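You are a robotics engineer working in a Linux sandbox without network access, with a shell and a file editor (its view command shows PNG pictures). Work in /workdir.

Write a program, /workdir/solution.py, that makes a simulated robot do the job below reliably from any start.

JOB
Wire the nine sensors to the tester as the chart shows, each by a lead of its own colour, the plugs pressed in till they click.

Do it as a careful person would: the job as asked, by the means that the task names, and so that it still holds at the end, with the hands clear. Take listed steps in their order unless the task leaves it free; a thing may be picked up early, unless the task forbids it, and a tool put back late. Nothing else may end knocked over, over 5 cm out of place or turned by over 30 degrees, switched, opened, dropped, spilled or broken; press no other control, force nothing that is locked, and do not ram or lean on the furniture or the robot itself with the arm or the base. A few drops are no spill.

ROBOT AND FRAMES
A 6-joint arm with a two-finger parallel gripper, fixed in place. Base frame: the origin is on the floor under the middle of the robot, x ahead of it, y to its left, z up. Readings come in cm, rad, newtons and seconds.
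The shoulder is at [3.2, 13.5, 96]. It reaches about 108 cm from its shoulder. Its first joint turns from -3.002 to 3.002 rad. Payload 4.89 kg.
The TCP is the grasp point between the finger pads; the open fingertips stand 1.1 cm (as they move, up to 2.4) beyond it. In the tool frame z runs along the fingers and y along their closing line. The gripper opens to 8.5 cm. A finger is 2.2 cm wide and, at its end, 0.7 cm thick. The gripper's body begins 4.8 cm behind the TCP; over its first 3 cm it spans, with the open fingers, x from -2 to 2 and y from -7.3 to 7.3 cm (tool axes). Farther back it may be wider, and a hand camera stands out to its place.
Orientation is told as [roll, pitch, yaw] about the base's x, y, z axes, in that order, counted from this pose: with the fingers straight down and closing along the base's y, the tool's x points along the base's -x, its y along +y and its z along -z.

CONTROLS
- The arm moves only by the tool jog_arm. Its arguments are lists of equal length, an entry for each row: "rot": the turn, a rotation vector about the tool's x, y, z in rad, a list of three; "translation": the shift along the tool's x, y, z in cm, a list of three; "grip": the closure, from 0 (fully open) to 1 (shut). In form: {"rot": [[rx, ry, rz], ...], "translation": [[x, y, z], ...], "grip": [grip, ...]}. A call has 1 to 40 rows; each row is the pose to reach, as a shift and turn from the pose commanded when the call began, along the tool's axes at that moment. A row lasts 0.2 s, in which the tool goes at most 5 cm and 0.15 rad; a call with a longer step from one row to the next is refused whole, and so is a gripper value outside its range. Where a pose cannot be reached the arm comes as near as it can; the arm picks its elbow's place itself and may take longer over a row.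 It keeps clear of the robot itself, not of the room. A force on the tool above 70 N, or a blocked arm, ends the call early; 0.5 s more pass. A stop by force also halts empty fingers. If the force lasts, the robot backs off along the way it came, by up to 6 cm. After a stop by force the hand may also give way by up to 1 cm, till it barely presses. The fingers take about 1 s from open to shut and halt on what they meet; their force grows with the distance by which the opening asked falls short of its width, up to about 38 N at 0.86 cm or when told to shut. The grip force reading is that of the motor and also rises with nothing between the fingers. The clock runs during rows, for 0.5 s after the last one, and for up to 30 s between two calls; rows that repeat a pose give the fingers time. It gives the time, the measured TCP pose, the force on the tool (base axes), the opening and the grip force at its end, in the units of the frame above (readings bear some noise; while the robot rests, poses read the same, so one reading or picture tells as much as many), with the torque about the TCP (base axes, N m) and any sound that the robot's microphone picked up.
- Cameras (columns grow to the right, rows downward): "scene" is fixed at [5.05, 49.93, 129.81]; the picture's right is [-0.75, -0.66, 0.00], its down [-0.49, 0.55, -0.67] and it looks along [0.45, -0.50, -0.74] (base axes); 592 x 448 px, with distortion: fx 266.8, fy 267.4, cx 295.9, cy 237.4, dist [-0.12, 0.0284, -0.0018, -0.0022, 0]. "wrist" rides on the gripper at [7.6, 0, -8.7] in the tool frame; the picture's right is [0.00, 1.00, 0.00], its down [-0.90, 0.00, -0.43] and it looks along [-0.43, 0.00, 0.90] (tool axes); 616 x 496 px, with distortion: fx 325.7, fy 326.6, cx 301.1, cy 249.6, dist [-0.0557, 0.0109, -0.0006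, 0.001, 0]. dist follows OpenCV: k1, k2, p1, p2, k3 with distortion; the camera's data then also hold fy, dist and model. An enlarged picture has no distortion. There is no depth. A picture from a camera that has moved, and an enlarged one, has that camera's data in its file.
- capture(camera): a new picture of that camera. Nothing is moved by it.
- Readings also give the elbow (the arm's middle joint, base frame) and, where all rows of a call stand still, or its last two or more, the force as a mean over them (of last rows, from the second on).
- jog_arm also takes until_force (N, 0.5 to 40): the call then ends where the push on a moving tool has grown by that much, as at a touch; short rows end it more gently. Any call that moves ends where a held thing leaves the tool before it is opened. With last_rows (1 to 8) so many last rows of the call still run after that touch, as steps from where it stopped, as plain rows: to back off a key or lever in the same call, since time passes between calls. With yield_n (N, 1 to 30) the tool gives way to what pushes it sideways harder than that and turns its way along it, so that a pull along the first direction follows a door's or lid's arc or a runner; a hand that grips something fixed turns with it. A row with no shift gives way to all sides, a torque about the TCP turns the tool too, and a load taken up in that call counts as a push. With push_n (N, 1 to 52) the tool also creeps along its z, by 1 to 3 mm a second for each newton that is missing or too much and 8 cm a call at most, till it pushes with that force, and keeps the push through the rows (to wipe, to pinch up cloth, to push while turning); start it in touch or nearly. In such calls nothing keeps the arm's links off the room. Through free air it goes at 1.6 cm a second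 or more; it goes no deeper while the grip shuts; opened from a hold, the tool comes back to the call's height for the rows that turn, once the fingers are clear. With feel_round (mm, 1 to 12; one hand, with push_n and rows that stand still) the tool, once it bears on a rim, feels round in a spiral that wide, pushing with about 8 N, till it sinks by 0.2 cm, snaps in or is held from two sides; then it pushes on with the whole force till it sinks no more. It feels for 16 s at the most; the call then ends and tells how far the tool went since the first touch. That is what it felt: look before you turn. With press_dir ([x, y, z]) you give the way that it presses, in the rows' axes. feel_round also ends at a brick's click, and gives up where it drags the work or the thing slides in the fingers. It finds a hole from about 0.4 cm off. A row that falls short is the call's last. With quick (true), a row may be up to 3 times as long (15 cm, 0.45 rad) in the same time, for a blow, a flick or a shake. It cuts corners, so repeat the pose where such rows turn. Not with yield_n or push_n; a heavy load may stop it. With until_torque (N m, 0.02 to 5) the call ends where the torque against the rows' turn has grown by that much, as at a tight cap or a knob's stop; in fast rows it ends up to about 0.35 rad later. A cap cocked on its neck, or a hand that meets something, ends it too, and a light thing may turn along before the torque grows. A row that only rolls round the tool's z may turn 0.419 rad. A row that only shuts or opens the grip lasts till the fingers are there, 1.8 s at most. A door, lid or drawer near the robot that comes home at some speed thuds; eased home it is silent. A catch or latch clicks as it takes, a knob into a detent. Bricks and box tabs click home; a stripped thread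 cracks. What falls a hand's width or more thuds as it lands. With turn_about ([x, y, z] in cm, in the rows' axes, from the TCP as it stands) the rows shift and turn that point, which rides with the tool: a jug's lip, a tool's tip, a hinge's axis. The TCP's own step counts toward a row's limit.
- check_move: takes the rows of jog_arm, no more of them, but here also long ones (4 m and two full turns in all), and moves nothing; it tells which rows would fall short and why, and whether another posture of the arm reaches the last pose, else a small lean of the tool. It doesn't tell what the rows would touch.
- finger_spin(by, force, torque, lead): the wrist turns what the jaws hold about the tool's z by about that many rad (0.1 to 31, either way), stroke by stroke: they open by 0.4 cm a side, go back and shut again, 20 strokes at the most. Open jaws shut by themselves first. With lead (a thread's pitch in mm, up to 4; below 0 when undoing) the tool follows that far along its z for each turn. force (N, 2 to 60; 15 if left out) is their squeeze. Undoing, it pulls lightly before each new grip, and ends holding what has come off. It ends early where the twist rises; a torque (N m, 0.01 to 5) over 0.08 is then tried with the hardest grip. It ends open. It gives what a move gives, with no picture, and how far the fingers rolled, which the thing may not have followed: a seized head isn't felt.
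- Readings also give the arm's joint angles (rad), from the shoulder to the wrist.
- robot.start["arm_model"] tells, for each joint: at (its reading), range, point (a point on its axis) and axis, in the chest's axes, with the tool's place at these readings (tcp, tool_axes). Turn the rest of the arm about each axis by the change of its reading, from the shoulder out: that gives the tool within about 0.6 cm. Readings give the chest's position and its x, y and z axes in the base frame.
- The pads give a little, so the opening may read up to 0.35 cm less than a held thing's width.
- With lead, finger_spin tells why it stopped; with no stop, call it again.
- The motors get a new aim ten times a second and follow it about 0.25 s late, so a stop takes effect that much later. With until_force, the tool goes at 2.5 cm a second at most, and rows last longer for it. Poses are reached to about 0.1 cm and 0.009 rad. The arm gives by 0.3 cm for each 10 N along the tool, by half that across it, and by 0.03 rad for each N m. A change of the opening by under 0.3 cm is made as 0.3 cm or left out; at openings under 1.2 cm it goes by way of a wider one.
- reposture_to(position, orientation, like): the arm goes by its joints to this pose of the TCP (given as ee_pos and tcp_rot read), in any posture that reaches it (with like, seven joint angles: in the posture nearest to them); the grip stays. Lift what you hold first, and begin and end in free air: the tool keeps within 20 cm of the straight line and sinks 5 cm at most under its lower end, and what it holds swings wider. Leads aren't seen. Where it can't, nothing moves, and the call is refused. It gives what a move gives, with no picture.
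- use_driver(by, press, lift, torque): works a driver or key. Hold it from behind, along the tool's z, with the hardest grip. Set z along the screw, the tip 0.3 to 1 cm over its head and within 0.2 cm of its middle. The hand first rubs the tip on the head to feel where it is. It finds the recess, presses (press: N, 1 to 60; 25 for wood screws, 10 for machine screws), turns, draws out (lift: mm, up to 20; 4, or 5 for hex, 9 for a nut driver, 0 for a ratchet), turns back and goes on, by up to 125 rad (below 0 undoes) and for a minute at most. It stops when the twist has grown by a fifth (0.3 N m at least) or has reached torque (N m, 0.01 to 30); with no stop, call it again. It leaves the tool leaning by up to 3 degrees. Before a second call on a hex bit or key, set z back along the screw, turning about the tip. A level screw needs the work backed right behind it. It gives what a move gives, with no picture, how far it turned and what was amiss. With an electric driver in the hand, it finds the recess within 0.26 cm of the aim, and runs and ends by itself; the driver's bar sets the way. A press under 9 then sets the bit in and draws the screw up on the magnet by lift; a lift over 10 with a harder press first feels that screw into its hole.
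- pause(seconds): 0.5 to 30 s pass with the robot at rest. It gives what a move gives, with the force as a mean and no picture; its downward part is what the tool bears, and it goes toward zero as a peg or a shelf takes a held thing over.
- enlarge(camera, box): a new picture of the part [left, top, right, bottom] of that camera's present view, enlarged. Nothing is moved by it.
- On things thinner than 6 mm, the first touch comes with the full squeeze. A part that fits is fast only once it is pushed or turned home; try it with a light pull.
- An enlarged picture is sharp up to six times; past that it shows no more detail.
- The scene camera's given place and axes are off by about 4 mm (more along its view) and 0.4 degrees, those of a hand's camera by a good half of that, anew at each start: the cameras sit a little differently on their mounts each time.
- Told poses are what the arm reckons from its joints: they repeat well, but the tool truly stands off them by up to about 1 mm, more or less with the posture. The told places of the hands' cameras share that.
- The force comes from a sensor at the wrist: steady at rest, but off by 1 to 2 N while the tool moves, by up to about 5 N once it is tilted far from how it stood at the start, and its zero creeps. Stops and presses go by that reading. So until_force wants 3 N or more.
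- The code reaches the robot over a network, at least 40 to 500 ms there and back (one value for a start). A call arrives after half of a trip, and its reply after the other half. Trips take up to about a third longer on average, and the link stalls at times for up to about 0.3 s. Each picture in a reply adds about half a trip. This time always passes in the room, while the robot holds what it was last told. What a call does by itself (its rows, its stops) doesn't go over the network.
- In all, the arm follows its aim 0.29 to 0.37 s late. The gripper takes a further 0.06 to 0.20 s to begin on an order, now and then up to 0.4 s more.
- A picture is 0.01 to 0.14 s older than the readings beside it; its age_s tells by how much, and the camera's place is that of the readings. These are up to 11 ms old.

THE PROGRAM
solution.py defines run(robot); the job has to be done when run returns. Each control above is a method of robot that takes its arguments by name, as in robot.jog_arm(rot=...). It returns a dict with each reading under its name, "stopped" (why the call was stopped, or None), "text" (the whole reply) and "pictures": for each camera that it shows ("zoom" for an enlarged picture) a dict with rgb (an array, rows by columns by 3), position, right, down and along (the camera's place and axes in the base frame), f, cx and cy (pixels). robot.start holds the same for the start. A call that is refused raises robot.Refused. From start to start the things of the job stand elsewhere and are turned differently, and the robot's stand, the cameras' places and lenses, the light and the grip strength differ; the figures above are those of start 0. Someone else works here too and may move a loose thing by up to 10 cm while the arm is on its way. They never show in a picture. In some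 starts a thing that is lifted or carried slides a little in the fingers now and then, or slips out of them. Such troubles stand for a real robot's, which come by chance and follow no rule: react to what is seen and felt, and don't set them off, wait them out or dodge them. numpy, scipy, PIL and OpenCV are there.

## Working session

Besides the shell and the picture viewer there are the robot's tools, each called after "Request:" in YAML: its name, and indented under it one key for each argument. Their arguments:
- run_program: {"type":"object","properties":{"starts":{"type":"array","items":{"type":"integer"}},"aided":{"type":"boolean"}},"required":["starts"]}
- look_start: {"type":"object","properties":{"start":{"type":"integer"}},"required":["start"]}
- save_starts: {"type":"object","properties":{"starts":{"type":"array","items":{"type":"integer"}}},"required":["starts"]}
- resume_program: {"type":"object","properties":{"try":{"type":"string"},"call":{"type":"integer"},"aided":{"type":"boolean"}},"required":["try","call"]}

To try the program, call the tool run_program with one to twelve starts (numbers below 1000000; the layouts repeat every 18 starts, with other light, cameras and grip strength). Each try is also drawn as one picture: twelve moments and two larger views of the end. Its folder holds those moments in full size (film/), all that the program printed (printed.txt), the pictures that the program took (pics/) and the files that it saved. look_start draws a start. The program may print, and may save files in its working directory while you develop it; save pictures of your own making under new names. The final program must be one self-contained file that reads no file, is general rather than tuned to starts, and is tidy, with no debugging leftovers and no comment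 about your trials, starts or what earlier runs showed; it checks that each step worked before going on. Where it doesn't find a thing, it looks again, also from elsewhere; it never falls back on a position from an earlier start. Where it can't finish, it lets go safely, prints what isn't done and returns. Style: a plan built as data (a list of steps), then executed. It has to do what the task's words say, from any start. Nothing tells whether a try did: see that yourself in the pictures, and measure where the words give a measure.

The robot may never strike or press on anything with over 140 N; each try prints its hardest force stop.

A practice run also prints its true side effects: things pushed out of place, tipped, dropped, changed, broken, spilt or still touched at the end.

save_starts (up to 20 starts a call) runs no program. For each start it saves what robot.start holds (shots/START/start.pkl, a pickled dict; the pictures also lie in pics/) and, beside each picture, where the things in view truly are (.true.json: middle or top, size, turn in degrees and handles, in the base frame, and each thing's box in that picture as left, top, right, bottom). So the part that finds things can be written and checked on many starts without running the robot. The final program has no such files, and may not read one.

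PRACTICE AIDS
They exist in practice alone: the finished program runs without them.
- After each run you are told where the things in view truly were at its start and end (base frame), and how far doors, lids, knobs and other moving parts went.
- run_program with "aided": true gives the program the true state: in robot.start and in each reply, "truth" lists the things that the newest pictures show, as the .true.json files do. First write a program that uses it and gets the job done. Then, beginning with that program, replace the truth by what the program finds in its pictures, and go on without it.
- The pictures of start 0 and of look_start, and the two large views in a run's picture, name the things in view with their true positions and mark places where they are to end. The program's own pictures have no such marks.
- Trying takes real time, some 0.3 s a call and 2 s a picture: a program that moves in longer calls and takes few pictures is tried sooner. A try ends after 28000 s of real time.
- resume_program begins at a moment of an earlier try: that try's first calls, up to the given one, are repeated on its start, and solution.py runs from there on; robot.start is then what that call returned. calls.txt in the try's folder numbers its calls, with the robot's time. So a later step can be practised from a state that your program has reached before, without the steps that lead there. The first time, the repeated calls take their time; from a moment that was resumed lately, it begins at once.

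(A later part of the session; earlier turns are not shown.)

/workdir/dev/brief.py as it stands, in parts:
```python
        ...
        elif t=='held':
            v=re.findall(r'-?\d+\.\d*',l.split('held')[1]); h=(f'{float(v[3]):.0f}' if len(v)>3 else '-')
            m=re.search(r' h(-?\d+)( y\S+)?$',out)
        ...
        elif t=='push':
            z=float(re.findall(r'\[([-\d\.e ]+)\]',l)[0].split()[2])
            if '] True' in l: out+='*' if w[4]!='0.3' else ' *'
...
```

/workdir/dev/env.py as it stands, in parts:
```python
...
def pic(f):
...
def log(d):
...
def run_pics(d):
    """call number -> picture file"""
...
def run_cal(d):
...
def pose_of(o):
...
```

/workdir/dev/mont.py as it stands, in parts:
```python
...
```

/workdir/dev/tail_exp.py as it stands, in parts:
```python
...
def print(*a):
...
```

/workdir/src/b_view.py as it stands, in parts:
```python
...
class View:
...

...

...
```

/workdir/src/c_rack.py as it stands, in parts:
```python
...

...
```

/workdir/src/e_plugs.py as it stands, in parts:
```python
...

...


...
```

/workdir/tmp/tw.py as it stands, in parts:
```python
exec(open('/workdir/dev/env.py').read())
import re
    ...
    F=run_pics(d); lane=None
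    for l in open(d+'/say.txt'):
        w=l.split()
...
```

```bash
cd /workdir && cat > tmp/ih.py <<'E'
exec(open('/workdir/dev/env.py').read())
import re
from multiprocessing import Pool
say=lambda *a:0
def parts(view,plug):
    plug,kept=fit_plug([view],plug,(0.01, 0.1, 0.01, 0.02, 0.003, 0.01),(0.1, 0.06, 0.04), gripped=True)
    allp,_=outline(view,plug,("cable","boot","body")); z=allp[:,2]; z=z[(z>-2.41)&(abs(z)>1.2)]
    p,nr,px,_=outline_edges(view,plug,0.04,True)
    g=abs(np.sum((px-view.pixel(plug.centre+p@plug.axes.T))*nr,1)/view.scale(plug.centre))<0.024
    f=lambda a,b:round(np.sum(g&(p[:,2]>a)&(p[:,2]<=b))/max(1,np.sum((z>a)&(z<=b))),2).item()
    return round(kept,2).item(),f(-2.5,-2.35),f(-2.35,-1.41),f(-1.41,0),f(0,2)
def one(d):
    F=run_pics(d); rows,mount,b=run_cal(d); P={}
    for n,name,k,o,t in log(d):
        if 'ee_pos' in o: pose=pose_of(o)
        P[n]=pose
    prev=None; out=[]; L=open(d+'/say.txt').readlines()
    for i,l in enumerate(L):
        w=l.split()
        if len(w)<4 or not w[0].isdigit(): continue
        if w[3]=='WIRE': col=ROW_COLOURS['sensor'][int(w[4][0])-1]
        if w[3]=='PRINT' or w[3]=='DOUBT': col=None
        if w[3] in('pick','push','REGRIP','TROUBLE'): prev=None
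        if w[3]=='held' and col:
            v=[float(x) for x in re.findall(r'-?\d+\.\d*',l.split('held')[1])]; n=int(w[0])
            if prev and (len(v)<4 or v[:4]!=prev[:4]):
                r=parts(View(pic(F[n]),mount,b),plug_in_hand(col,np.radians(prev[3]),prev[:3]).carried(P[n]))
                nx=[x for x in L[i:] if 'push' in x][:1]
                out.append(f"{d[5:]} {n} {np.subtract(v[:4],prev[:4])[[0,2,3]] if len(v)>3 else None} m{v[-2]} {r} "+(re.findall(r'\[([-\d\.e ]+)\]',nx[0])[0] if nx else ''))
            if len(v)>3: prev=v
    return out
for o in Pool(4).map(one,sorted(glob.glob('runs/01[89]_*'))): print('\n'.join(o)) if o else 0
E
python3 tmp/ih.py
```

```text
018_start1 30 [-0.03  0.02 -0.6 ] m1.0 (1.0, 1.0, 1.0, 0.99, 1.0)  0.02  0.04 -0.32
018_start1 32 [ 0.   -0.01  0.  ] m0.99 (0.99, 0.92, 1.0, 1.0, 1.0)  0.02  0.04 -0.32
018_start1 56 [-0.02  0.02  0.  ] m0.99 (0.99, 0.95, 1.0, 1.0, 1.0) -0.01  0.04 -0.52
018_start1 58 [-0.04  0.   -0.3 ] m1.0 (0.99, 1.0, 1.0, 0.98, 1.0) -0.01  0.04 -0.52
018_start1 81 [ 0.   0.  -0.3] m0.99 (0.99, 1.0, 1.0, 0.97, 1.0) -0.03  0.06 -0.69
018_start1 83 [-0.02 -0.01  0.  ] m0.98 (0.98, 0.92, 1.0, 0.97, 1.0) -0.03  0.06 -0.69
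018_start1 107 [-0.04  0.   -0.7 ] m0.98 (0.99, 1.0, 1.0, 0.97, 0.98)  0.06  0.06 -0.44
018_start1 109 [0.06 0.01 0.2 ] m0.98 (0.98, 0.96, 1.0, 0.97, 1.0)  0.06  0.06 -0.44
018_start1 132 [-0.04  0.04 -0.5 ] m0.99 (0.99, 1.0, 1.0, 0.97, 1.0)  0.02  0.   -0.91
018_start1 134 [ 0.03 -0.03  0.  ] m0.98 (0.98, 0.96, 1.0, 0.96, 1.0)  0.02  0.   -0.91
018_start1 161 [-0.01  0.04 -0.6 ] m0.99 (0.98, 1.0, 1.0, 0.95, 1.0)  0.03  0.01 -1.  
018_start1 163 [0.05 0.   0.3 ] m0.98 (0.95, 1.0, 0.97, 1.0, 0.96)  0.03  0.01 -1.  
018_start1 185 [-0.05 -0.02 -0.4 ] m0.99 (1.0, 1.0, 1.0, 0.96, 1.0)  0.02  0.08 -0.5 
018_start1 187 [ 0.04 -0.02  0.3 ] m0.98 (0.98, 0.87, 1.0, 0.99, 1.0)  0.02  0.08 -0.5 
018_start1 211 [-0.02 -0.03 -0.1 ] m0.99 (0.99, 1.0, 1.0, 0.97, 1.0) -0.01  0.03 -0.7 
018_start1 213 [ 0.    0.02 -0.1 ] m0.99 (0.98, 0.87, 1.0, 0.96, 1.0) -0.01  0.03 -0.7 
018_start1 236 [ 0.    0.08 -0.7 ] m1.0 (0.99, 0.87, 1.0, 0.92, 1.0) -0.    0.05 -0.52
018_start1 238 [ 0.01 -0.05  0.1 ] m0.99 (0.99, 1.0, 1.0, 0.99, 1.0) -0.    0.05 -0.52
018_start1 262 [-0.05  0.04 -0.6 ] m0.99 (0.97, 0.9, 1.0, 0.97, 1.0)  0.    0.04 -0.62
018_start1 264 [ 0.04 -0.03  0.  ] m0.98 (0.98, 1.0, 0.98, 0.98, 1.0)  0.    0.04 -0.62
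018_start1 287 [ 0.03  0.01 -0.7 ] m0.99 (0.99, 1.0, 1.0, 0.97, 1.0) -0.01  0.05 -0.49
018_start1 289 [-0.05  0.02  0.1 ] m0.97 (0.97, 0.91, 1.0, 0.97, 0.96) -0.01  0.05 -0.49
018_start1 313 [-0.01 -0.05 -0.1 ] m0.95 (0.93, 1.0, 0.94, 0.92, 0.96) -0.    0.02 -0.99
018_start1 315 [ 0.04  0.06 -0.6 ] m0.99 (1.0, 1.0, 1.0, 1.0, 1.0) -0.    0.02 -0.99
018_start1 337 [-0.06  0.   -0.4 ] m0.99 (0.98, 0.96, 1.0, 0.96, 1.0)  0.04  0.01 -0.43
018_start1 363 [-0.01  0.02 -0.2 ] m0.99 (0.99, 1.0, 1.0, 1.0, 0.98) -0.03  0.02 -0.57
018_start1 365 [ 0.02 -0.03 -0.2 ] m0.97 (0.98, 1.0, 1.0, 0.97, 1.0) -0.03  0.02 -0.57
018_start1 388 [ 0.    0.03 -0.5 ] m0.97 (0.95, 0.95, 1.0, 0.88, 1.0)  0.05  0.03 -0.51
018_start1 390 [-0.03 -0.01 -0.2 ] m0.97 (0.98, 1.0, 1.0, 0.94, 1.0)  0.05  0.03 -0.51
018_start1 414 [-0.03  0.03 -0.6 ] m0.98 (0.97, 0.86, 1.0, 1.0, 1.0) -0.02 -0.01 -0.53
018_start1 416 [ 0.05 -0.04 -0.1 ] m0.99 (0.99, 1.0, 1.0, 1.0, 1.0) -0.02 -0.01 -0.53
018_start1 439 [ 0.    0.03 -0.6 ] m0.99 (0.96, 0.96, 1.0, 0.9, 1.0)  0.04  0.06 -0.6 
018_start1 465 [ 0.    0.02 -0.3 ] m0.98 (0.97, 1.0, 1.0, 0.98, 1.0) -0.01  0.04 -0.49
018_start1 467 [-0.02  0.01 -0.3 ] m0.99 (0.99, 1.0, 1.0, 0.97, 1.0) -0.01  0.04 -0.49
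018_start14 30 [-0.01  0.01 -0.3 ] m0.99 (1.0, 1.0, 1.0, 0.99, 1.0) -0.02  0.03 -0.62
018_start14 32 [ 0.   -0.04  0.8 ] m0.97 (0.99, 0.95, 1.0, 0.97, 1.0) -0.02  0.03 -0.62
018_start14 56 [-0.01  0.05 -0.2 ] m0.99 (0.99, 1.0, 1.0, 0.98, 1.0)  0.08 -0.01 -0.57
018_start14 58 [ 0.04 -0.02 -0.3 ] m0.98 (0.98, 0.95, 1.0, 0.98, 0.98)  0.08 -0.01 -0.57
018_start14 81 [ 0.03  0.02 -4.9 ] m1.0 (0.92, 1.0, 1.0, 0.81, 0.87) -0.    0.02 -0.58
018_start14 83 [ 0.01 -0.02  0.2 ] m0.97 (0.98, 0.9, 1.0, 0.98, 1.0) -0.    0.02 -0.58
018_start14 145 [ 0.02  0.02 -0.5 ] m0.99 (0.99, 1.0, 1.0, 0.98, 1.0) -0.01 -0.01 -0.51
018_start14 147 [-0.02  0.03 -0.1 ] m0.99 (0.99, 1.0, 1.0, 0.98, 0.98) -0.01 -0.01 -0.51
018_start14 170 [-0.03  0.07 -0.4 ] m0.99 (0.98, 1.0, 1.0, 0.97, 1.0)  0.01 -0.09 -0.47
018_start14 172 [ 0.03 -0.03  0.7 ] m0.98 (0.98, 0.95, 1.0, 0.99, 1.0)  0.01 -0.09 -0.47
018_start14 196 [-0.02  0.11 -5.5 ] m0.94 (0.9, 0.91, 1.0, 1.0, 0.63)  0.04  0.07 -0.25
018_start14 228 [-0.02  0.02 -0.2 ] m0.99 (0.99, 1.0, 1.0, 0.99, 1.0)  0.03 -0.01 -1.  
018_start14 230 [ 0.04 -0.06  0.1 ] m0.97 (0.98, 0.95, 1.0, 0.99, 1.0)  0.03 -0.01 -1.  
018_start14 284 [-0.01 -0.01  0.1 ] m0.97 (0.97, 1.0, 1.0, 1.0, 0.87)  0.07 -0.05 -0.51
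018_start14 286 [ 0.04 -0.02 -0.1 ] m1.0 (1.0, 1.0, 1.0, 1.0, 1.0)  0.07 -0.05 -0.51
018_start14 309 [-0.02 -0.01 -0.2 ] m1.0 (1.0, 1.0, 1.0, 1.0, 1.0) -0.03 -0.07 -0.65
018_start14 311 [-0.06  0.06  0.2 ] m0.98 (0.96, 1.0, 1.0, 0.97, 0.91) -0.03 -0.07 -0.65
018_start14 334 [-0.03  0.06 -1.3 ] m0.94 (1.0, 1.0, 1.0, 1.0, 1.0)  0.    0.01 -0.64
018_start14 336 [-0.01 -0.02  0.9 ] m0.98 (0.98, 1.0, 1.0, 0.94, 1.0)  0.    0.01 -0.64
018_start14 359 [ 0.    0.03 -0.3 ] m0.99 (0.97, 0.95, 1.0, 0.94, 1.0)  0.01 -0.03 -0.82
018_start14 361 [ 0.07 -0.02  0.  ] m0.97 (0.98, 1.0, 1.0, 0.96, 1.0)  0.01 -0.03 -0.82
018_start14 390 [ 0.    0.05 -0.5 ] m0.98 (0.97, 0.9, 1.0, 0.95, 1.0)  0.04 -0.05 -0.8 
018_start14 392 [ 0.02 -0.04  0.8 ] m0.98 (0.97, 1.0, 1.0, 0.91, 1.0)  0.04 -0.05 -0.8 
018_start14 415 [-0.03  0.04 -0.4 ] m0.99 (0.97, 0.91, 1.0, 0.97, 1.0)  0.    0.01 -0.64
018_start14 417 [ 0.   -0.02  0.2 ] m0.98 (0.99, 1.0, 1.0, 0.99, 1.0)  0.    0.01 -0.64
018_start14 441 [-0.03  0.02  0.  ] m0.98 (0.98, 0.95, 1.0, 0.95, 1.0)  0.03 -0.03 -0.48
018_start14 443 [-0.01 -0.01  0.6 ] m0.98 (0.98, 0.9, 0.98, 0.98, 1.0)  0.03 -0.03 -0.48
018_start14 466 [-0.01  0.07 -0.4 ] m0.99 (0.99, 1.0, 1.0, 0.99, 1.0) -0.   -0.1  -0.47
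018_start14 492 [ 0.04  0.   -2.4 ] m0.98 (0.99, 1.0, 1.0, 1.0, 1.0)  0.02 -0.05 -0.47
018_start14 494 [-0.03 -0.01  0.1 ] m0.95 (0.95, 1.0, 0.87, 0.96, 1.0)  0.02 -0.05 -0.47
018_start14 517 [-0.03  0.   -0.5 ] m0.99 (0.99, 1.0, 1.0, 1.0, 1.0)  0.01  0.01 -0.59
018_start14 543 [0.02 0.02 0.  ] m0.98 (0.99, 0.9, 1.0, 0.98, 1.0)  0.03  0.03 -0.42
018_start14 545 [-0.01 -0.02 -0.2 ] m1.0 (1.0, 1.0, 1.0, 1.0, 1.0)  0.03  0.03 -0.42
018_start16 30 [-0.08  0.03 -0.5 ] m0.99 (1.0, 1.0, 1.0, 1.0, 1.0) -0.02 -0.04 -0.68
018_start16 32 [0.   0.06 0.1 ] m0.99 (0.99, 0.68, 1.0, 0.97, 1.0) -0.02 -0.04 -0.68
018_start16 56 [ 0.03  0.06 -0.5 ] m0.97 (0.97, 0.95, 1.0, 0.97, 1.0) -0.01 -0.03 -0.45
018_start16 58 [-0.02 -0.07  0.  ] m0.97 (0.98, 1.0, 0.98, 0.98, 1.0) -0.01 -0.03 -0.45
018_start16 81 [-0.03  0.11 -0.6 ] m0.99 (0.99, 1.0, 1.0, 0.92, 1.0)  0.    0.01 -0.7 
018_start16 83 [ 0.02  0.01 -0.1 ] m0.99 (0.98, 0.96, 0.98, 0.97, 1.0)  0.    0.01 -0.7 
018_start16 125 [-0.02  0.1  -0.4 ] m0.99 (0.98, 0.91, 1.0, 0.95, 1.0)  0.    0.02 -0.31
018_start16 127 [ 0.02 -0.03  0.  ] m0.98 (0.98, 0.96, 1.0, 0.97, 1.0)  0.    0.02 -0.31
018_start16 150 [-0.02 -0.03 -0.3 ] m0.98 (0.98, 1.0, 1.0, 0.94, 1.0)  0.01 -0.03 -0.57
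018_start16 152 [ 0.05 -0.01 -0.1 ] m0.97 (0.98, 0.95, 1.0, 0.94, 1.0)  0.01 -0.03 -0.57
018_start16 175 [ 0.04  0.05 -0.4 ] m0.95 (0.96, 0.95, 1.0, 0.98, 0.85) -0.02 -0.   -0.54
018_start16 177 [-0.03 -0.04  0.1 ] m0.99 (0.99, 1.0, 1.0, 1.0, 0.98) -0.02 -0.   -0.54
018_start16 200 [-0.03  0.03 -1.2 ] m1.0 (0.99, 1.0, 1.0, 0.98, 1.0) -0.01 -0.01 -0.47
018_start16 231 [-0.08  0.06 -0.2 ] m0.99 (0.99, 0.96, 1.0, 0.99, 1.0) -0.01  0.02 -0.7 
018_start16 233 [ 0.02 -0.05  0.  ] m0.97 (0.98, 1.0, 1.0, 0.94, 1.0) -0.01  0.02 -0.7 
018_start16 281 [-0.03  0.06 -0.6 ] m0.99 (0.98, 0.91, 1.0, 0.97, 1.0) -0.    0.04 -0.55
018_start16 283 [ 0.   -0.03  0.  ] m0.99 (0.97, 0.95, 1.0, 0.94, 1.0) -0.    0.04 -0.55
018_start16 309 [-0.04  0.03 -0.5 ] m0.99 (0.99, 1.0, 1.0, 0.98, 0.98) -0.01 -0.03 -0.8 
018_start16 311 [ 0.01  0.03 -0.2 ] m1.0 (0.99, 0.95, 1.0, 1.0, 1.0) -0.01 -0.03 -0.8 
018_start16 334 [ 0.01  0.01 -0.4 ] m0.98 (0.98, 1.0, 1.0, 0.94, 1.0) -0.    0.02 -0.77
018_start16 336 [-0.03  0.02  0.  ] m0.95 (0.93, 0.74, 1.0, 0.97, 0.87) -0.    0.02 -0.77
018_start16 360 [ 0.14  0.2  -0.4 ] m0.99 (0.6, 0.43, 0.52, 0.49, 0.91) -0.02 -0.03 -0.52
018_start16 362 [ 0.02 -0.02 -0.2 ] m0.99 (0.99, 1.0, 0.98, 1.0, 1.0) -0.02 -0.03 -0.52
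018_start16 385 [-0.03  0.05 -0.5 ] m0.99 (0.98, 0.96, 1.0, 0.96, 1.0) -0.02 -0.04 -0.12
018_start16 387 [-0.27  0.06 10.6 ] m0.96 (0.87, 1.0, 1.0, 0.99, 0.44) -0.02 -0.04 -0.12
018_start16 397 [ 0.03 -0.06  0.  ] m0.94 (0.95, 1.0, 1.0, 0.96, 0.85)  0.05  0.   -0.26
018_start16 421 [ 0.02  0.06 -3.8 ] m0.98 (0.99, 0.9, 1.0, 0.8, 0.98) -0.01  0.02 -0.98
018_start16 423 [ 0.    0.01 -0.1 ] m0.98 (0.98, 1.0, 0.97, 0.98, 1.0) -0.01  0.02 -0.98
018_start16 445 [-0.06  0.05 -0.4 ] m0.99 (0.96, 0.74, 1.0, 0.97, 1.0) -0.    0.04 -0.86
018_start16 447 [ 0.08 -0.02  0.1 ] m0.99 (0.98, 1.0, 1.0, 0.96, 1.0) -0.    0.04 -0.86
018_start16 471 [-0.04  0.07 -0.7 ] m0.96 (0.93, 0.9, 0.94, 0.95, 0.94) -0.06  0.06 -0.68
018_start16 496 [-0.02  0.   -0.5 ] m1.0 (0.99, 0.96, 1.0, 0.97, 1.0)  0.06  0.   -0.25
018_start16 498 [ 0.03  0.01 -0.2 ] m0.93 (0.94, 0.96, 0.94, 0.99, 0.82)  0.06  0.   -0.25
018_start16 522 [ 0.02  0.05 -0.3 ] m0.99 (0.98, 0.81, 1.0, 0.95, 1.0)  0.02  0.03 -0.47
018_start16 524 [-0.02 -0.03 -0.1 ] m0.97 (0.99, 0.95, 1.0, 0.97, 1.0)  0.02  0.03 -0.47
018_start17 30 [ 0.02  0.   -0.3 ] m1.0 (1.0, 1.0, 1.0, 1.0, 1.0)  0.01  0.06 -0.71
018_start17 32 [0.01 0.02 0.1 ] m0.99 (0.98, 0.91, 1.0, 1.0, 1.0)  0.01  0.06 -0.71
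018_start17 60 [ 0.12 -0.03 -0.7 ] m0.93 (0.95, 1.0, 1.0, 0.97, 0.93)  0.02 -0.02 -0.88
018_start17 85 [ 0.01  0.04 -0.5 ] m0.98 (0.98, 0.95, 1.0, 0.96, 1.0)  0.03 -0.01 -0.32
018_start17 87 [ 0.02  0.01 -0.2 ] m0.97 (0.98, 0.91, 1.0, 0.97, 1.0)  0.03 -0.01 -0.32
018_start17 126 [ 0.02  0.04 -0.5 ] m0.98 (0.97, 0.95, 1.0, 0.98, 0.98) -0.05  0.07 -0.46
018_start17 128 [-0.02 -0.02 -0.1 ] m0.99 (0.99, 1.0, 1.0, 0.98, 0.98) -0.05  0.07 -0.46
018_start17 151 [ 0.08  0.06 -0.2 ] m0.99 (0.99, 1.0, 1.0, 0.97, 1.0)  0.06  0.01 -0.29
018_start17 153 [ 0.01 -0.02 -0.1 ] m0.98 (0.99, 0.95, 1.0, 0.99, 1.0)  0.06  0.01 -0.29
018_start17 177 [ 0.02  0.01 -0.3 ] m0.99 (0.99, 0.95, 1.0, 0.98, 1.0)  0.03  0.03 -0.43
018_start17 179 [-0.02 -0.08  0.1 ] m0.99 (1.0, 1.0, 1.0, 0.97, 1.0)  0.03  0.03 -0.43
018_start17 202 [ 0.    0.05 -0.1 ] m0.99 (0.99, 1.0, 1.0, 0.97, 1.0) -0.01 -0.01 -0.57
018_start17 204 [ 0.03 -0.02 -0.1 ] m0.98 (0.99, 0.9, 1.0, 1.0, 1.0) -0.01 -0.01 -0.57
018_start17 228 [-0.01  0.02  0.  ] m1.0 (0.99, 0.96, 1.0, 1.0, 1.0) -0.03 -0.   -0.91
018_start17 252 [ 0.01  0.05 -0.4 ] m0.98 (0.97, 1.0, 1.0, 0.94, 1.0)  0.01  0.01 -0.31
018_start17 254 [ 0.01  0.02 -0.1 ] m0.98 (0.98, 1.0, 1.0, 0.96, 1.0)  0.01  0.01 -0.31
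018_start17 278 [ 0.01  0.01 -0.2 ] m0.99 (0.99, 1.0, 1.0, 1.0, 0.98) -0.02  0.05 -0.53
018_start17 280 [-0.01 -0.02 -0.2 ] m0.99 (0.99, 0.95, 1.0, 1.0, 1.0) -0.02  0.05 -0.53
018_start17 303 [-0.04  0.07 -0.3 ] m0.98 (0.96, 0.87, 1.0, 0.94, 1.0) -0.01  0.01 -0.3 
018_start17 329 [ 0.01 -0.04 -0.7 ] m1.0 (0.99, 0.95, 1.0, 0.98, 1.0) -0.02  0.06 -0.53
018_start17 331 [0.04 0.08 0.6 ] m0.99 (0.99, 0.71, 1.0, 0.95, 1.0) -0.02  0.06 -0.53
018_start17 354 [-0.07  0.03 -0.3 ] m0.99 (0.99, 1.0, 1.0, 0.99, 1.0)  0.04 -0.06 -0.14
018_start17 390 [ 0.02  0.02 -0.5 ] m0.99 (1.0, 1.0, 1.0, 1.0, 1.0)  0.03  0.01 -0.39
018_start17 392 [-0.01 -0.05  0.  ] m0.98 (0.98, 0.95, 0.98, 0.97, 1.0)  0.03  0.01 -0.39
018_start17 416 [-0.05  0.02 -0.2 ] m1.0 (0.99, 1.0, 1.0, 1.0, 1.0) -0.02 -0.01 -0.49
018_start17 418 [ 0.02 -0.06  0.2 ] m0.99 (1.0, 1.0, 1.0, 1.0, 1.0) -0.02 -0.01 -0.49
018_start17 442 [-0.02  0.    0.3 ] m0.97 (0.97, 0.96, 1.0, 0.96, 0.98) -0.03 -0.03 -0.51
018_start17 444 [-0.04  0.04 -0.3 ] m0.99 (0.98, 0.91, 1.0, 0.99, 1.0) -0.03 -0.03 -0.51
018_start17 467 [-0.05  0.02 -0.4 ] m1.0 (0.99, 1.0, 1.0, 0.99, 1.0)  0.03  0.08 -0.32
018_start17 493 [-0.02 -0.06 -0.4 ] m0.99 (0.98, 1.0, 1.0, 0.97, 0.98) -0.01  0.   -0.49
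018_start17 495 [0.02 0.04 0.1 ] m0.98 (0.99, 0.95, 1.0, 1.0, 0.98) -0.01  0.   -0.49
018_start2 30 [ 0.   0.  -0.4] m0.99 (0.99, 1.0, 1.0, 0.97, 1.0) -0.01 -0.02 -0.61
018_start2 32 [ 0.01 -0.03  0.3 ] m0.97 (0.98, 1.0, 1.0, 0.93, 1.0) -0.01 -0.02 -0.61
018_start2 56 [-0.07 -0.01 -0.1 ] m0.98 (0.99, 1.0, 1.0, 1.0, 1.0) -0.01  0.06 -0.93
018_start2 58 [ 0.05  0.02 -0.2 ] m0.99 (1.0, 1.0, 1.0, 1.0, 1.0) -0.01  0.06 -0.93
018_start2 80 [-0.04  0.01 -0.5 ] m0.99 (0.99, 1.0, 1.0, 0.96, 1.0)  0.   -0.05 -0.97
018_start2 82 [0.01 0.   0.  ] m0.98 (0.98, 0.92, 1.0, 0.96, 1.0)  0.   -0.05 -0.97
018_start2 105 [ 0.14 -0.13 -2.7 ] m0.95 (0.85, 0.96, 1.0, 1.0, 0.39)  0.17  0.18 -0.36
018_start2 130 [-0.04  0.02 -0.5 ] m0.97 (0.96, 0.96, 1.0, 0.92, 0.98)  0.   -0.01 -0.43
018_start2 132 [ 0.03 -0.01  0.  ] m0.96 (0.96, 0.91, 1.0, 0.93, 0.98)  0.   -0.01 -0.43
018_start2 156 [ 0.03  0.05 -0.2 ] m0.98 (1.0, 1.0, 1.0, 1.0, 0.98) -0.05 -0.01 -0.57
018_start2 158 [ 0.01 -0.03 -0.1 ] m1.0 (1.0, 1.0, 1.0, 1.0, 1.0) -0.05 -0.01 -0.57
018_start2 181 [ 0.01  0.04 -0.4 ] m0.98 (0.98, 0.96, 1.0, 0.95, 1.0)  0.    0.03 -0.42
018_start2 183 [ 0.03 -0.03  0.1 ] m0.98 (0.99, 1.0, 1.0, 0.96, 1.0)  0.    0.03 -0.42
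018_start2 207 [-0.04  0.04  0.  ] m0.99 (0.99, 0.96, 0.99, 1.0, 1.0) -0.06  0.07 -0.44
018_start2 209 [ 0.01  0.   -0.3 ] m0.98 (0.98, 0.87, 1.0, 0.98, 1.0) -0.06  0.07 -0.44
018_start2 232 [ 0.01  0.04 -0.3 ] m0.97 (0.97, 0.96, 1.0, 0.91, 1.0)  0.03 -0.09 -0.62
018_start2 258 [-0.01  0.03 -0.4 ] m0.97 (0.97, 0.95, 0.99, 0.93, 1.0) -0.03  0.1  -0.46
018_start2 260 [-0.08  0.01 -0.1 ] m0.99 (0.99, 1.0, 1.0, 0.98, 1.0) -0.03  0.1  -0.46
018_start2 403 [-0.01  0.08 -0.5 ] m1.0 (0.97, 0.65, 1.0, 0.96, 1.0)  0.09 -0.02 -0.3 
018_start2 431 [-0.07  0.   -0.4 ] m0.99 (0.99, 1.0, 1.0, 0.98, 1.0)  0.02 -0.05 -0.54
018_start2 433 [ 0.05  0.   -0.2 ] m0.99 (0.99, 1.0, 1.0, 0.97, 1.0)  0.02 -0.05 -0.54
018_start2 456 [-0.08  0.07 -0.4 ] m0.99 (0.97, 0.91, 1.0, 0.95, 1.0) -0.01 -0.03 -0.52
018_start2 458 [ 0.02 -0.01  0.  ] m0.97 (0.97, 0.92, 1.0, 0.94, 1.0) -0.01 -0.03 -0.52
018_start2 482 [0.02 0.03 0.1 ] m0.97 (0.96, 1.0, 1.0, 1.0, 0.86) -0.02  0.   -0.95
018_start2 484 [-0.02 -0.02  0.1 ] m0.99 (0.99, 1.0, 1.0, 1.0, 0.98) -0.02  0.   -0.95
018_start3 30 [-0.01  0.02  0.  ] m0.99 (0.99, 1.0, 1.0, 0.97, 1.0) -0.   -0.03 -0.53
018_start3 32 [-0.01  0.02 -0.2 ] m1.0 (1.0, 1.0, 1.0, 1.0, 1.0) -0.   -0.03 -0.53
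018_start3 56 [-0.02 -0.01 -0.5 ] m0.98 (0.98, 0.92, 1.0, 0.96, 1.0) -0.04 -0.01 -0.47
018_start3 58 [0.03 0.01 0.2 ] m0.99 (0.99, 0.92, 1.0, 0.97, 1.0) -0.04 -0.01 -0.47
018_start3 81 [-0.05  0.02 -0.4 ] m0.99 (0.98, 0.96, 1.0, 0.96, 1.0) -0.02 -0.   -0.57
018_start3 83 [ 0.02 -0.03  0.8 ] m0.97 (0.96, 0.83, 1.0, 0.93, 1.0) -0.02 -0.   -0.57
018_start3 107 [ 0.02  0.04 -0.5 ] m0.99 (0.99, 1.0, 1.0, 1.0, 0.96) -0.06  0.04 -0.57
018_start3 109 [-0.02 -0.02  0.2 ] m0.98 (0.98, 1.0, 1.0, 0.97, 0.98) -0.06  0.04 -0.57
018_start3 132 [-0.04  0.05 -0.3 ] m1.0 (0.99, 1.0, 1.0, 0.97, 1.0) -0.01  0.06 -0.67
018_start3 134 [ 0.04 -0.05  0.1 ] m1.0 (0.99, 0.91, 1.0, 1.0, 1.0) -0.01  0.06 -0.67
018_start3 158 [ 0.02  0.07 -1.3 ] m0.98 (0.97, 0.91, 1.0, 0.99, 0.87)  0.03 -0.01 -0.58
018_start3 183 [-0.01  0.03 -0.2 ] m0.98 (0.98, 0.96, 0.98, 0.97, 1.0) -0.   -0.01 -0.43
018_start3 185 [-0.05 -0.02 -0.1 ] m0.98 (0.98, 0.91, 1.0, 0.96, 1.0) -0.   -0.01 -0.43
018_start3 208 [ 0.   -0.02 -0.8 ] m0.96 (0.96, 1.0, 1.0, 0.95, 0.88) -0.03  0.01 -0.88
< truncated lines 173-203 >
..., 0.96, 1.0, 0.96, 0.98)  0.01  0.04 -0.61
018_start7 704 [-0.02  0.01 -0.4 ] m0.98 (0.99, 1.0, 1.0, 0.97, 1.0)  0.04 -0.02 -0.81
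018_start7 706 [0.  0.  0.2] m0.97 (0.97, 0.92, 1.0, 0.96, 1.0)  0.04 -0.02 -0.81
018_start7 730 [-0.07 -0.02 -0.5 ] m0.96 (0.95, 0.87, 1.0, 0.97, 0.96) -0.01 -0.04 -0.75
018_start7 732 [0.01 0.04 0.2 ] m0.98 (0.98, 0.91, 1.0, 1.0, 0.96) -0.01 -0.04 -0.75
018_start7 755 [-0.02  0.07 -0.7 ] m0.99 (0.97, 0.88, 1.0, 0.97, 1.0) -0.02  0.06 -0.17
018_start7 780 [-0.07  0.02 -0.6 ] m1.0 (1.0, 1.0, 1.0, 1.0, 1.0)  0.05  0.01 -0.41
018_start7 782 [0.   0.01 0.1 ] m1.0 (1.0, 1.0, 1.0, 0.98, 1.0)  0.05  0.01 -0.41
018_start7 805 [-0.07  0.01 -0.1 ] m0.97 (0.97, 0.96, 1.0, 0.94, 1.0) -0.   -0.02 -1.05
018_start7 807 [ 0.02 -0.01  0.  ] m0.96 (0.97, 0.96, 1.0, 0.97, 0.98) -0.   -0.02 -1.05
018_start7 855 [-0.02  0.03 -0.3 ] m0.99 (0.99, 0.92, 1.0, 0.99, 1.0)  0.1   0.01 -0.21
018_start9 30 [-0.02  0.05 -0.4 ] m0.99 (1.0, 1.0, 1.0, 0.99, 1.0) -0.01 -0.03 -0.51
018_start9 32 [ 0.02  0.   -0.1 ] m0.99 (0.99, 1.0, 0.97, 1.0, 1.0) -0.01 -0.03 -0.51
018_start9 54 [-0.04  0.04 -0.3 ] m0.98 (0.79, 0.91, 1.0, 0.62, 0.61)  0.    0.07 -0.53
018_start9 56 [ 0.03 -0.03 -0.1 ] m0.99 (0.79, 0.95, 1.0, 0.62, 0.58)  0.    0.07 -0.53
018_start9 87 [-0.05  0.04 -0.5 ] m1.0 (0.98, 0.88, 1.0, 0.99, 1.0) -0.    0.05 -0.95
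018_start9 89 [ 0.04 -0.01  0.1 ] m0.97 (0.99, 0.96, 1.0, 0.99, 1.0) -0.    0.05 -0.95
018_start9 111 [ 0.01  0.02 -0.3 ] m0.99 (0.98, 0.95, 1.0, 0.95, 1.0)  0.04 -0.02 -0.49
018_start9 113 [ 0.03 -0.04 -0.1 ] m0.99 (0.99, 1.0, 1.0, 1.0, 0.96)  0.04 -0.02 -0.49
018_start9 136 [ 0.03  0.07 -4.4 ] m0.99 (0.96, 1.0, 1.0, 0.7, 0.32)  0.03 -0.08 -0.82
018_start9 138 [0.02 0.   0.3 ] m0.98 (0.98, 0.91, 1.0, 0.97, 1.0)  0.03 -0.08 -0.82
018_start9 162 [ 0.03  0.03 -0.3 ] m0.99 (0.98, 0.91, 1.0, 0.97, 0.98) -0.04 -0.07 -0.54
018_start9 164 [0.03 0.04 0.7 ] m0.97 (0.98, 0.7, 1.0, 0.97, 1.0) -0.04 -0.07 -0.54
018_start9 187 [-0.03  0.02 -0.4 ] m0.99 (0.99, 1.0, 1.0, 0.97, 1.0)  0.04  0.01 -0.52
018_start9 189 [ 0.02 -0.04 -0.1 ] m0.99 (0.99, 0.96, 1.0, 0.99, 1.0)  0.04  0.01 -0.52
018_start9 213 [-0.07  0.02 -0.3 ] m0.98 (0.99, 0.96, 1.0, 0.96, 1.0)  0.01  0.04 -0.5 
018_start9 238 [-0.08  0.07 -0.5 ] m0.99 (0.95, 0.92, 1.0, 0.96, 1.0)  0.03  0.   -0.47
018_start9 240 [ 0.03 -0.04  0.2 ] m0.98 (0.98, 1.0, 1.0, 0.97, 0.98)  0.03  0.   -0.47
018_start9 264 [-0.05  0.02 -0.2 ] m1.0 (0.99, 1.0, 1.0, 0.97, 1.0)  0.05 -0.05 -0.95
018_start9 266 [ 0.01 -0.02 -0.1 ] m1.0 (1.0, 1.0, 1.0, 1.0, 1.0)  0.05 -0.05 -0.95
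018_start9 288 [-0.03  0.   -0.5 ] m0.99 (0.98, 1.0, 1.0, 0.96, 1.0)  0.03 -0.03 -0.69
018_start9 314 [-0.05 -0.02 -0.2 ] m0.96 (0.94, 0.95, 1.0, 0.97, 0.85) -0.01 -0.   -0.79
018_start9 316 [ 0.02 -0.01 -0.3 ] m0.99 (0.98, 1.0, 1.0, 0.97, 0.98) -0.01 -0.   -0.79
018_start9 339 [-0.01  0.02 -0.4 ] m0.99 (0.99, 1.0, 1.0, 0.96, 1.0)  0.05 -0.08 -0.52
018_start9 390 [ 0.    0.07 -5.2 ] m0.97 (0.84, 1.0, 1.0, 0.41, 0.43)  0.    0.04 -0.75
018_start9 392 [ 0.   -0.01  0.3 ] m0.99 (0.97, 1.0, 1.0, 0.94, 1.0)  0.    0.04 -0.75
018_start9 416 [ 0.    0.04 -0.1 ] m1.0 (1.0, 0.91, 1.0, 1.0, 1.0)  0.08 -0.01 -0.27
018_start9 418 [-0.04 -0.06 -0.6 ] m0.96 (0.96, 1.0, 0.89, 0.98, 1.0)  0.08 -0.01 -0.27
018_start9 441 [ 0.02  0.01 -0.3 ] m0.99 (0.99, 1.0, 1.0, 0.98, 1.0)  0.05 -0.01 -0.65
018_start9 444 [ 0.   -0.02  0.1 ] m0.99 (0.99, 1.0, 1.0, 0.98, 1.0)  0.05 -0.01 -0.65
018_start9 468 [-0.01 -0.01 -0.3 ] m0.99 (0.99, 1.0, 0.98, 0.98, 1.0) -0.03  0.03 -0.54
018_start9 470 [ 0.01 -0.02 -0.2 ] m0.98 (0.98, 1.0, 1.0, 0.98, 0.98) -0.03  0.03 -0.54
019_start10 30 [ 0.02 -0.01 -0.1 ] m1.0 (1.0, 1.0, 1.0, 1.0, 1.0) -0.03 -0.04 -0.64
019_start10 32 [-0.01  0.01  0.1 ] m1.0 (0.99, 1.0, 1.0, 0.99, 1.0) -0.03 -0.04 -0.64
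019_start10 56 [-0.02  0.02  0.2 ] m0.97 (0.97, 0.96, 0.97, 0.94, 1.0) -0.06  0.01 -0.57
019_start10 78 [-0.01 -0.01  0.  ] m0.98 (0.98, 0.95, 1.0, 0.97, 1.0) -0.01  0.07 -0.61
019_start10 80 [ 0.03 -0.01  0.  ] m0.96 (0.97, 0.9, 0.97, 0.97, 1.0) -0.01  0.07 -0.61
019_start10 105 [-0.01  0.02 -0.3 ] m0.98 (0.97, 0.91, 1.0, 0.96, 1.0)  0.01 -0.   -0.52
019_start10 107 [ 0.01 -0.05 -0.1 ] m0.98 (0.98, 1.0, 1.0, 0.97, 1.0)  0.01 -0.   -0.52
019_start10 150 [ 0.03 -0.04  0.  ] m0.99 (0.99, 1.0, 0.97, 1.0, 1.0)  0.01  0.1  -0.61
019_start10 152 [-0.04  0.04 -0.5 ] m0.99 (0.98, 0.9, 1.0, 0.97, 1.0)  0.01  0.1  -0.61
019_start10 175 [ 0.02  0.01 -0.2 ] m0.98 (0.98, 1.0, 1.0, 0.96, 1.0) -0.01  0.   -0.61
019_start10 177 [ 0.   -0.04  0.  ] m0.98 (0.99, 1.0, 1.0, 0.99, 0.98) -0.01  0.   -0.61
019_start10 203 [ 0.04  0.02 -0.5 ] m1.0 (1.0, 1.0, 1.0, 1.0, 1.0)  0.05  0.01 -0.65
019_start10 205 [ 0.   -0.02 -0.1 ] m1.0 (1.0, 1.0, 1.0, 1.0, 1.0)  0.05  0.01 -0.65
019_start10 228 [-0.01  0.02 -0.4 ] m0.98 (0.98, 0.95, 1.0, 0.96, 1.0) -0.02  0.03 -0.38
019_start10 230 [-0.01 -0.01  0.3 ] m0.97 (0.97, 0.95, 1.0, 0.96, 1.0) -0.02  0.03 -0.38
019_start10 254 [ 0.02  0.01 -0.1 ] m0.95 (0.97, 0.95, 0.98, 0.93, 1.0)  0.02  0.05 -0.58
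019_start10 256 [-0.05 -0.01 -0.5 ] m0.99 (0.99, 0.95, 1.0, 0.98, 1.0)  0.02  0.05 -0.58
019_start10 279 [-0.01 -0.03 -0.4 ] m0.99 (1.0, 1.0, 1.0, 0.99, 1.0)  0.01  0.02 -0.73
019_start10 281 [ 0.01 -0.02 -0.1 ] m0.98 (0.98, 0.96, 1.0, 0.97, 1.0)  0.01  0.02 -0.73
019_start10 305 [ 0.    0.01 -0.3 ] m0.99 (0.99, 1.0, 1.0, 1.0, 0.98) -0.    0.01 -0.48
019_start10 330 [-0.03  0.04 -0.3 ] m0.99 (0.98, 0.86, 1.0, 0.97, 1.0) -0.01 -0.01 -0.24
019_start10 358 [-0.03  0.02 -0.7 ] m0.98 (0.99, 1.0, 1.0, 0.97, 0.98)  0.01 -0.02 -0.54
019_start10 360 [ 0.01 -0.04  0.  ] m0.99 (0.99, 1.0, 1.0, 0.98, 1.0)  0.01 -0.02 -0.54
019_start10 383 [ 0.02  0.01 -0.2 ] m0.98 (0.98, 1.0, 1.0, 0.96, 1.0) -0.01 -0.04 -0.79
019_start10 385 [ 0.   -0.02 -0.2 ] m0.98 (0.98, 0.95, 1.0, 0.96, 1.0) -0.01 -0.04 -0.79
019_start10 409 [ 0.01  0.02 -0.5 ] m0.99 (0.99, 0.95, 1.0, 0.99, 1.0) -0.03  0.   -0.54
019_start10 411 [-0.03  0.   -0.1 ] m0.99 (0.98, 1.0, 1.0, 0.96, 1.0) -0.03  0.   -0.54
019_start10 434 [-0.05  0.03 -0.4 ] m0.98 (0.98, 0.95, 1.0, 0.97, 1.0)  0.01 -0.06 -0.5 
019_start10 460 [ 0.06  0.06 -0.3 ] m0.98 (0.97, 0.7, 1.0, 0.95, 1.0)  0.01  0.07 -0.43
019_start10 462 [-0.08 -0.06 -0.1 ] m0.99 (0.97, 0.45, 1.0, 0.53, 0.28)  0.01  0.07 -0.43
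019_start10 497 [ 0.   -0.03  0.2 ] m0.99 (0.99, 1.0, 1.0, 0.97, 0.98) -0.02  0.07 -0.77
019_start10 499 [-0.02  0.02  0.  ] m0.96 (0.91, 0.86, 1.0, 0.96, 0.81) -0.02  0.07 -0.77
019_start10 525 [-0.03  0.06  0.3 ] m0.96 (0.96, 0.83, 0.98, 0.96, 0.96) -0.03 -0.04 -0.61
019_start10 527 [ 0.02 -0.01 -0.8 ] m0.98 (0.98, 0.96, 0.97, 0.99, 1.0) -0.03 -0.04 -0.61
019_start11 30 [-0.03  0.01 -0.4 ] m0.99 (0.99, 1.0, 1.0, 0.97, 1.0)  0.02 -0.05 -0.56
019_start11 32 [0.01 0.02 0.  ] m0.98 (0.98, 0.88, 1.0, 0.97, 1.0)  0.02 -0.05 -0.56
019_start11 58 [-0.01 -0.01  1.5 ] m0.93 (0.78, 0.91, 0.98, 0.81, 0.41)  0.   -0.04 -0.61
019_start11 81 [ 0.01  0.04 -0.1 ] m0.98 (0.96, 0.87, 1.0, 0.93, 1.0) -0.03  0.06 -0.55
019_start11 83 [-0.01 -0.01 -0.3 ] m0.99 (0.98, 1.0, 1.0, 0.95, 1.0) -0.03  0.06 -0.55
019_start11 155 [ 0.    0.01 -0.3 ] m0.96 (0.96, 0.85, 1.0, 0.96, 0.96)  0.01 -0.07 -0.63
019_start11 157 [ 0.   -0.02 -0.1 ] m0.98 (0.97, 0.96, 1.0, 0.96, 0.98)  0.01 -0.07 -0.63
019_start11 180 [-0.05  0.   -0.3 ] m0.99 (0.99, 1.0, 1.0, 0.97, 1.0)  0.04 -0.02 -0.29
019_start11 182 [0.05 0.   0.  ] m0.98 (0.99, 1.0, 0.98, 0.97, 1.0)  0.04 -0.02 -0.29
019_start11 206 [ 0.01  0.07 -0.1 ] m0.97 (0.94, 0.91, 1.0, 0.94, 0.91)  0.01 -0.09 -0.53
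019_start11 231 [-0.02  0.05 -0.4 ] m0.99 (0.99, 1.0, 1.0, 0.97, 1.0) -0.04  0.08 -0.57
019_start11 233 [0.01 0.   0.  ] m0.98 (0.98, 0.92, 1.0, 0.96, 1.0) -0.04  0.08 -0.57
019_start11 257 [-0.06  0.02 -0.5 ] m0.94 (0.96, 0.91, 1.0, 0.97, 0.87) -0.    0.02 -0.55
019_start11 259 [ 0.07  0.02 -0.1 ] m0.97 (0.99, 0.87, 1.0, 0.99, 0.96) -0.    0.02 -0.55
019_start11 295 [-0.02 -0.01  0.  ] m0.99 (0.99, 0.96, 1.0, 0.96, 1.0) -0.02  0.06 -0.59
019_start11 297 [ 0.02 -0.03 -0.1 ] m0.99 (0.99, 1.0, 1.0, 0.97, 0.98) -0.02  0.06 -0.59
019_start11 324 [ 0.    0.11 -0.3 ] m0.99 (1.0, 0.96, 1.0, 0.89, 1.0)  0.06 -0.09 -0.71
019_start11 326 [ 0.   -0.04 -0.3 ] m0.97 (0.97, 1.0, 0.92, 0.96, 1.0)  0.06 -0.09 -0.71
019_start11 351 [ 0.    0.01 -0.4 ] m0.98 (0.98, 1.0, 0.95, 0.99, 1.0) -0.03  0.04 -1.  
019_start11 353 None m0.85 (0.6, 0.7, 0.48, 0.51, 0.98) -0.03  0.04 -1.  
019_start11 393 [-0.01  0.   -0.5 ] m0.98 (0.98, 0.92, 1.0, 0.96, 1.0)  0.   -0.09 -0.54
019_start11 422 [ 0.   0.  -0.4] m0.98 (0.97, 1.0, 0.98, 0.94, 0.98)  0.07 -0.02 -0.22
019_start11 424 [-0.04  0.   -0.1 ] m0.97 (0.96, 0.95, 0.97, 0.97, 1.0)  0.07 -0.02 -0.22
019_start11 447 [-0.01  0.   -0.4 ] m0.99 (0.99, 1.0, 1.0, 0.96, 1.0) -0.01  0.09 -0.66
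019_start11 449 [ 0.02  0.06 -0.1 ] m0.99 (0.95, 0.52, 1.0, 0.99, 1.0) -0.01  0.09 -0.66
019_start11 472 [-0.02  0.05 -0.7 ] m0.97 (0.96, 0.91, 0.97, 0.94, 1.0)  0.01  0.05 -0.62
019_start11 474 [ 0.01 -0.02  0.  ] m0.97 (0.97, 0.87, 1.0, 0.97, 0.98)  0.01  0.05 -0.62
019_start11 509 [0.  0.  0.1] m0.97 (0.97, 1.0, 1.0, 0.92, 0.98)  0.03 -0.01 -0.28
019_start11 535 [-0.02  0.   -0.6 ] m0.97 (0.98, 0.95, 0.94, 1.0, 1.0)  0.02  0.08 -0.7 
019_start11 537 [ 0.01 -0.01 -0.1 ] m0.96 (0.96, 1.0, 0.94, 0.98, 1.0)  0.02  0.08 -0.7 
019_start2 30 [-0.02 -0.01 -0.5 ] m0.99 (0.99, 1.0, 1.0, 0.97, 1.0)  0.01 -0.01 -0.59
019_start2 32 [ 0.03 -0.05  0.4 ] m0.97 (0.98, 0.91, 1.0, 0.96, 1.0)  0.01 -0.01 -0.59
019_start2 58 [-0.06  0.02  0.  ] m0.99 (0.99, 1.0, 1.0, 0.98, 0.98) -0.03  0.02 -0.89
019_start2 60 [ 0.02 -0.02  0.  ] m0.95 (0.97, 1.0, 0.97, 1.0, 1.0) -0.03  0.02 -0.89
019_start2 82 [ 0.01  0.03 -0.6 ] m0.99 (0.99, 1.0, 1.0, 0.96, 1.0)  0.01 -0.   -1.06
019_start2 84 [0.  0.  0.1] m0.98 (0.98, 0.92, 1.0, 0.97, 1.0)  0.01 -0.   -1.06
019_start2 107 [ 0.18 -0.04 -0.9 ] m0.92 (0.68, 0.43, 0.99, 0.38, 0.76) -0.04 -0.07 -0.04
019_start2 109 [ 0.05 -0.17 -2.6 ] m0.91 (0.74, 0.22, 0.97, 0.73, 0.76) -0.04 -0.07 -0.04
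019_start2 228 [-0.06  0.03 -0.4 ] m0.97 (0.97, 1.0, 1.0, 0.92, 1.0)  0.02 -0.01 -0.6 
019_start2 230 [ 0.02 -0.04 -0.2 ] m0.96 (0.98, 1.0, 1.0, 0.96, 0.98)  0.02 -0.01 -0.6 
019_start2 253 [-0.04 -0.04 -0.3 ] m0.98 (1.0, 1.0, 1.0, 0.95, 1.0)  0.01  0.04 -0.69
019_start2 255 [-0.02  0.01 -0.3 ] m1.0 (1.0, 1.0, 1.0, 0.98, 1.0)  0.01  0.04 -0.69
019_start2 306 [ 0.   -0.03 -0.2 ] m0.98 (0.98, 0.92, 0.97, 0.99, 1.0)  0.04  0.   -0.42
019_start2 308 None m0.86 (0.65, 0.62, 0.17, 0.88, 1.0)  0.04  0.   -0.42
019_start2 331 [ 0.05 -0.03  0.1 ] m0.99 (1.0, 1.0, 1.0, 0.98, 1.0)  0.02  0.03 -0.57
019_start2 333 [-0.01 -0.01 -0.1 ] m1.0 (0.99, 1.0, 1.0, 0.99, 1.0)  0.02  0.03 -0.57
019_start2 356 [-0.03  0.03 -0.3 ] m0.98 (0.98, 0.96, 1.0, 0.96, 1.0)  0.    0.04 -0.54
019_start2 358 [0.02 0.01 0.1 ] m0.98 (0.98, 1.0, 1.0, 0.95, 1.0)  0.    0.04 -0.54
019_start2 382 [-0.01  0.   -0.9 ] m0.98 (1.0, 1.0, 1.0, 0.98, 1.0)  0.02 -0.   -0.51
019_start2 384 [-0.01  0.04  0.2 ] m0.98 (0.98, 0.96, 0.97, 1.0, 0.98)  0.02 -0.   -0.51
019_start2 408 [-0.02  0.   -0.6 ] m0.98 (0.97, 1.0, 1.0, 0.93, 1.0)  0.   -0.04 -0.27
019_start2 457 [-0.03  0.05 -0.8 ] m0.97 (0.98, 0.96, 1.0, 0.93, 1.0)  0.01  0.   -0.59
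019_start2 459 [ 0.   -0.06  0.3 ] m0.98 (0.99, 1.0, 1.0, 0.95, 1.0)  0.01  0.   -0.59
019_start2 962 [-0.03  0.04 -0.7 ] m0.99 (0.99, 1.0, 1.0, 0.97, 1.0)  0.01  0.04 -0.51
019_start2 990 [-0.06 -0.01 -0.6 ] m0.98 (1.0, 1.0, 1.0, 0.99, 0.98)  0.01 -0.01 -0.52
019_start2 992 [0.05 0.01 0.4 ] m0.99 (0.99, 1.0, 0.99, 0.98, 0.96)  0.01 -0.01 -0.52
019_start2 1015 [-0.02  0.03 -0.4 ] m0.98 (0.99, 1.0, 1.0, 0.96, 1.0) -0.01 -0.05 -1.  
019_start2 1017 [-0.01 -0.02  0.  ] m0.98 (0.99, 1.0, 1.0, 0.99, 1.0) -0.01 -0.05 -1.  
019_start2 1040 [0.01 0.05 0.1 ] m0.98 (0.96, 0.83, 1.0, 0.99, 0.92) -0.02  0.01 -0.89
019_start2 1042 [ 0.03 -0.02 -0.2 ] m1.0 (1.0, 1.0, 1.0, 1.0, 1.0) -0.02  0.01 -0.89
019_start2 1112 [-0.06  0.03 -0.8 ] m0.96 (0.99, 1.0, 1.0, 0.96, 1.0)  0.02 -0.08 -0.27
019_start2 1138 [-0.07  0.   -0.3 ] m0.99 (0.99, 1.0, 1.0, 0.98, 1.0) -0.03  0.01 -0.67
019_start2 1140 [ 0.02  0.01 -0.2 ] m0.99 (0.99, 1.0, 1.0, 0.97, 1.0) -0.03  0.01 -0.67
019_start7 30 [-0.04  0.04 -0.2 ] m0.99 (0.99, 1.0, 0.97, 0.99, 1.0)  0.03 -0.01 -0.89
019_start7 32 [ 0.01 -0.02  0.2 ] m0.99 (0.99, 0.96, 1.0, 0.99, 1.0)  0.03 -0.01 -0.89
019_start7 55 [0.02 0.02 0.3 ] m0.99 (0.99, 1.0, 0.97, 1.0, 1.0)  0.08  0.02 -0.48
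019_start7 57 [ 0.   0.  -0.2] m1.0 (1.0, 1.0, 1.0, 1.0, 1.0)  0.08  0.02 -0.48
019_start7 80 [-0.02  0.09 -0.6 ] m0.99 (0.99, 0.92, 1.0, 0.99, 1.0)  0.05  0.   -0.5 
019_start7 82 [ 0.01 -0.05  0.3 ] m0.98 (0.99, 1.0, 1.0, 0.99, 1.0)  0.05  0.   -0.5 
019_start7 106 [-0.06  0.02 -0.2 ] m1.0 (0.99, 1.0, 1.0, 0.97, 1.0) -0.   -0.05 -0.51
019_start7 143 [-0.06  0.08 -2.7 ] m0.99 (0.97, 0.85, 1.0, 0.78, 1.0)  0.03  0.01 -0.81
019_start7 145 [0.01 0.   0.1 ] m0.99 (0.99, 0.96, 1.0, 1.0, 1.0)  0.03  0.01 -0.81
019_start7 169 [-0.02  0.03  0.  ] m0.97 (0.97, 0.86, 1.0, 0.97, 1.0) -0.    0.   -0.32
019_start7 171 [ 0.   -0.03  0.1 ] m0.97 (0.98, 1.0, 1.0, 1.0, 0.98) -0.    0.   -0.32
019_start7 196 [-0.02  0.02 -3.2 ] m0.98 (0.88, 1.0, 1.0, 0.66, 1.0)  0.06 -0.04 -0.85
019_start7 198 [0.04 0.   0.  ] m0.98 (0.99, 0.95, 1.0, 0.96, 1.0)  0.06 -0.04 -0.85
019_start7 226 [-0.02  0.04 -0.2 ] m0.97 (0.97, 0.91, 1.0, 0.97, 1.0) -0.01  0.02 -0.09
019_start7 228 [ 0.12 -0.14 -1.6 ] m0.93 (0.84, 1.0, 1.0, 0.97, 0.44) -0.01  0.02 -0.09
019_start7 251 [-0.04  0.06 -0.7 ] m0.98 (0.96, 0.67, 1.0, 0.99, 1.0) -0.01  0.06 -0.8 
019_start7 277 [-0.05  0.03 -0.4 ] m0.99 (0.98, 0.95, 1.0, 0.97, 1.0)  0.1  -0.01 -0.47
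019_start7 279 [ 0.03 -0.03  0.  ] m0.98 (0.97, 1.0, 0.98, 0.97, 0.96)  0.1  -0.01 -0.47
019_start7 302 [-0.03 -0.02 -0.4 ] m0.97 (0.98, 1.0, 1.0, 0.95, 1.0)  0.01 -0.01 -1.02
019_start7 327 [-0.02  0.03 -0.7 ] m0.99 (0.98, 0.87, 1.0, 0.97, 1.0)  0.01 -0.02 -0.51
019_start7 329 [ 0.   -0.01  0.1 ] m0.99 (0.99, 0.91, 1.0, 0.99, 1.0)  0.01 -0.02 -0.51
019_start7 352 [-0.04  0.07 -0.5 ] m0.97 (0.94, 0.64, 1.0, 0.95, 1.0)  0.01  0.01 -0.6 
019_start7 354 [ 0.04  0.03 -3.3 ] m0.91 (0.78, 0.92, 1.0, 0.79, 0.28)  0.01  0.01 -0.6 
019_start7 378 [ 0.02  0.04 -4.1 ] m0.96 (0.83, 0.14, 0.83, 0.89, 1.0)  0.03  0.   -0.73
019_start7 404 [ 0.05  0.07 -6.2 ] m0.99 (0.97, 0.83, 1.0, 0.86, 0.83)  0.03  0.   -0.73
019_start7 406 [ 0.03 -0.01  0.2 ] m0.98 (1.0, 1.0, 1.0, 1.0, 1.0)  0.03  0.   -0.73
019_start7 450 [-0.01  0.02 -0.5 ] m0.99 (0.99, 1.0, 1.0, 0.96, 1.0)  0.02  0.04 -0.6 
019_start7 453 [0.   0.02 0.  ] m0.99 (0.99, 1.0, 1.0, 0.98, 1.0)  0.02  0.04 -0.6 
019_start7 476 [-0.05 -0.01  0.  ] m0.99 (0.98, 0.96, 1.0, 0.97, 1.0)  0.03  0.   -0.42
019_start7 517 [ 0.04  0.01 -5.2 ] m1.0 (0.94, 1.0, 1.0, 0.74, 1.0) -0.03  0.04 -0.44
019_start7 520 [ 0.03  0.01 -1.1 ] m1.0 (1.0, 1.0, 1.0, 1.0, 1.0) -0.03  0.04 -0.44
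019_start7 543 [-0.01 -0.04  0.  ] m0.95 (0.95, 0.96, 0.89, 1.0, 0.98)  0.02  0.01 -0.49
019_start7 545 [-0.02  0.01 -0.5 ] m0.98 (1.0, 1.0, 1.0, 1.0, 1.0)  0.02  0.01 -0.49
```

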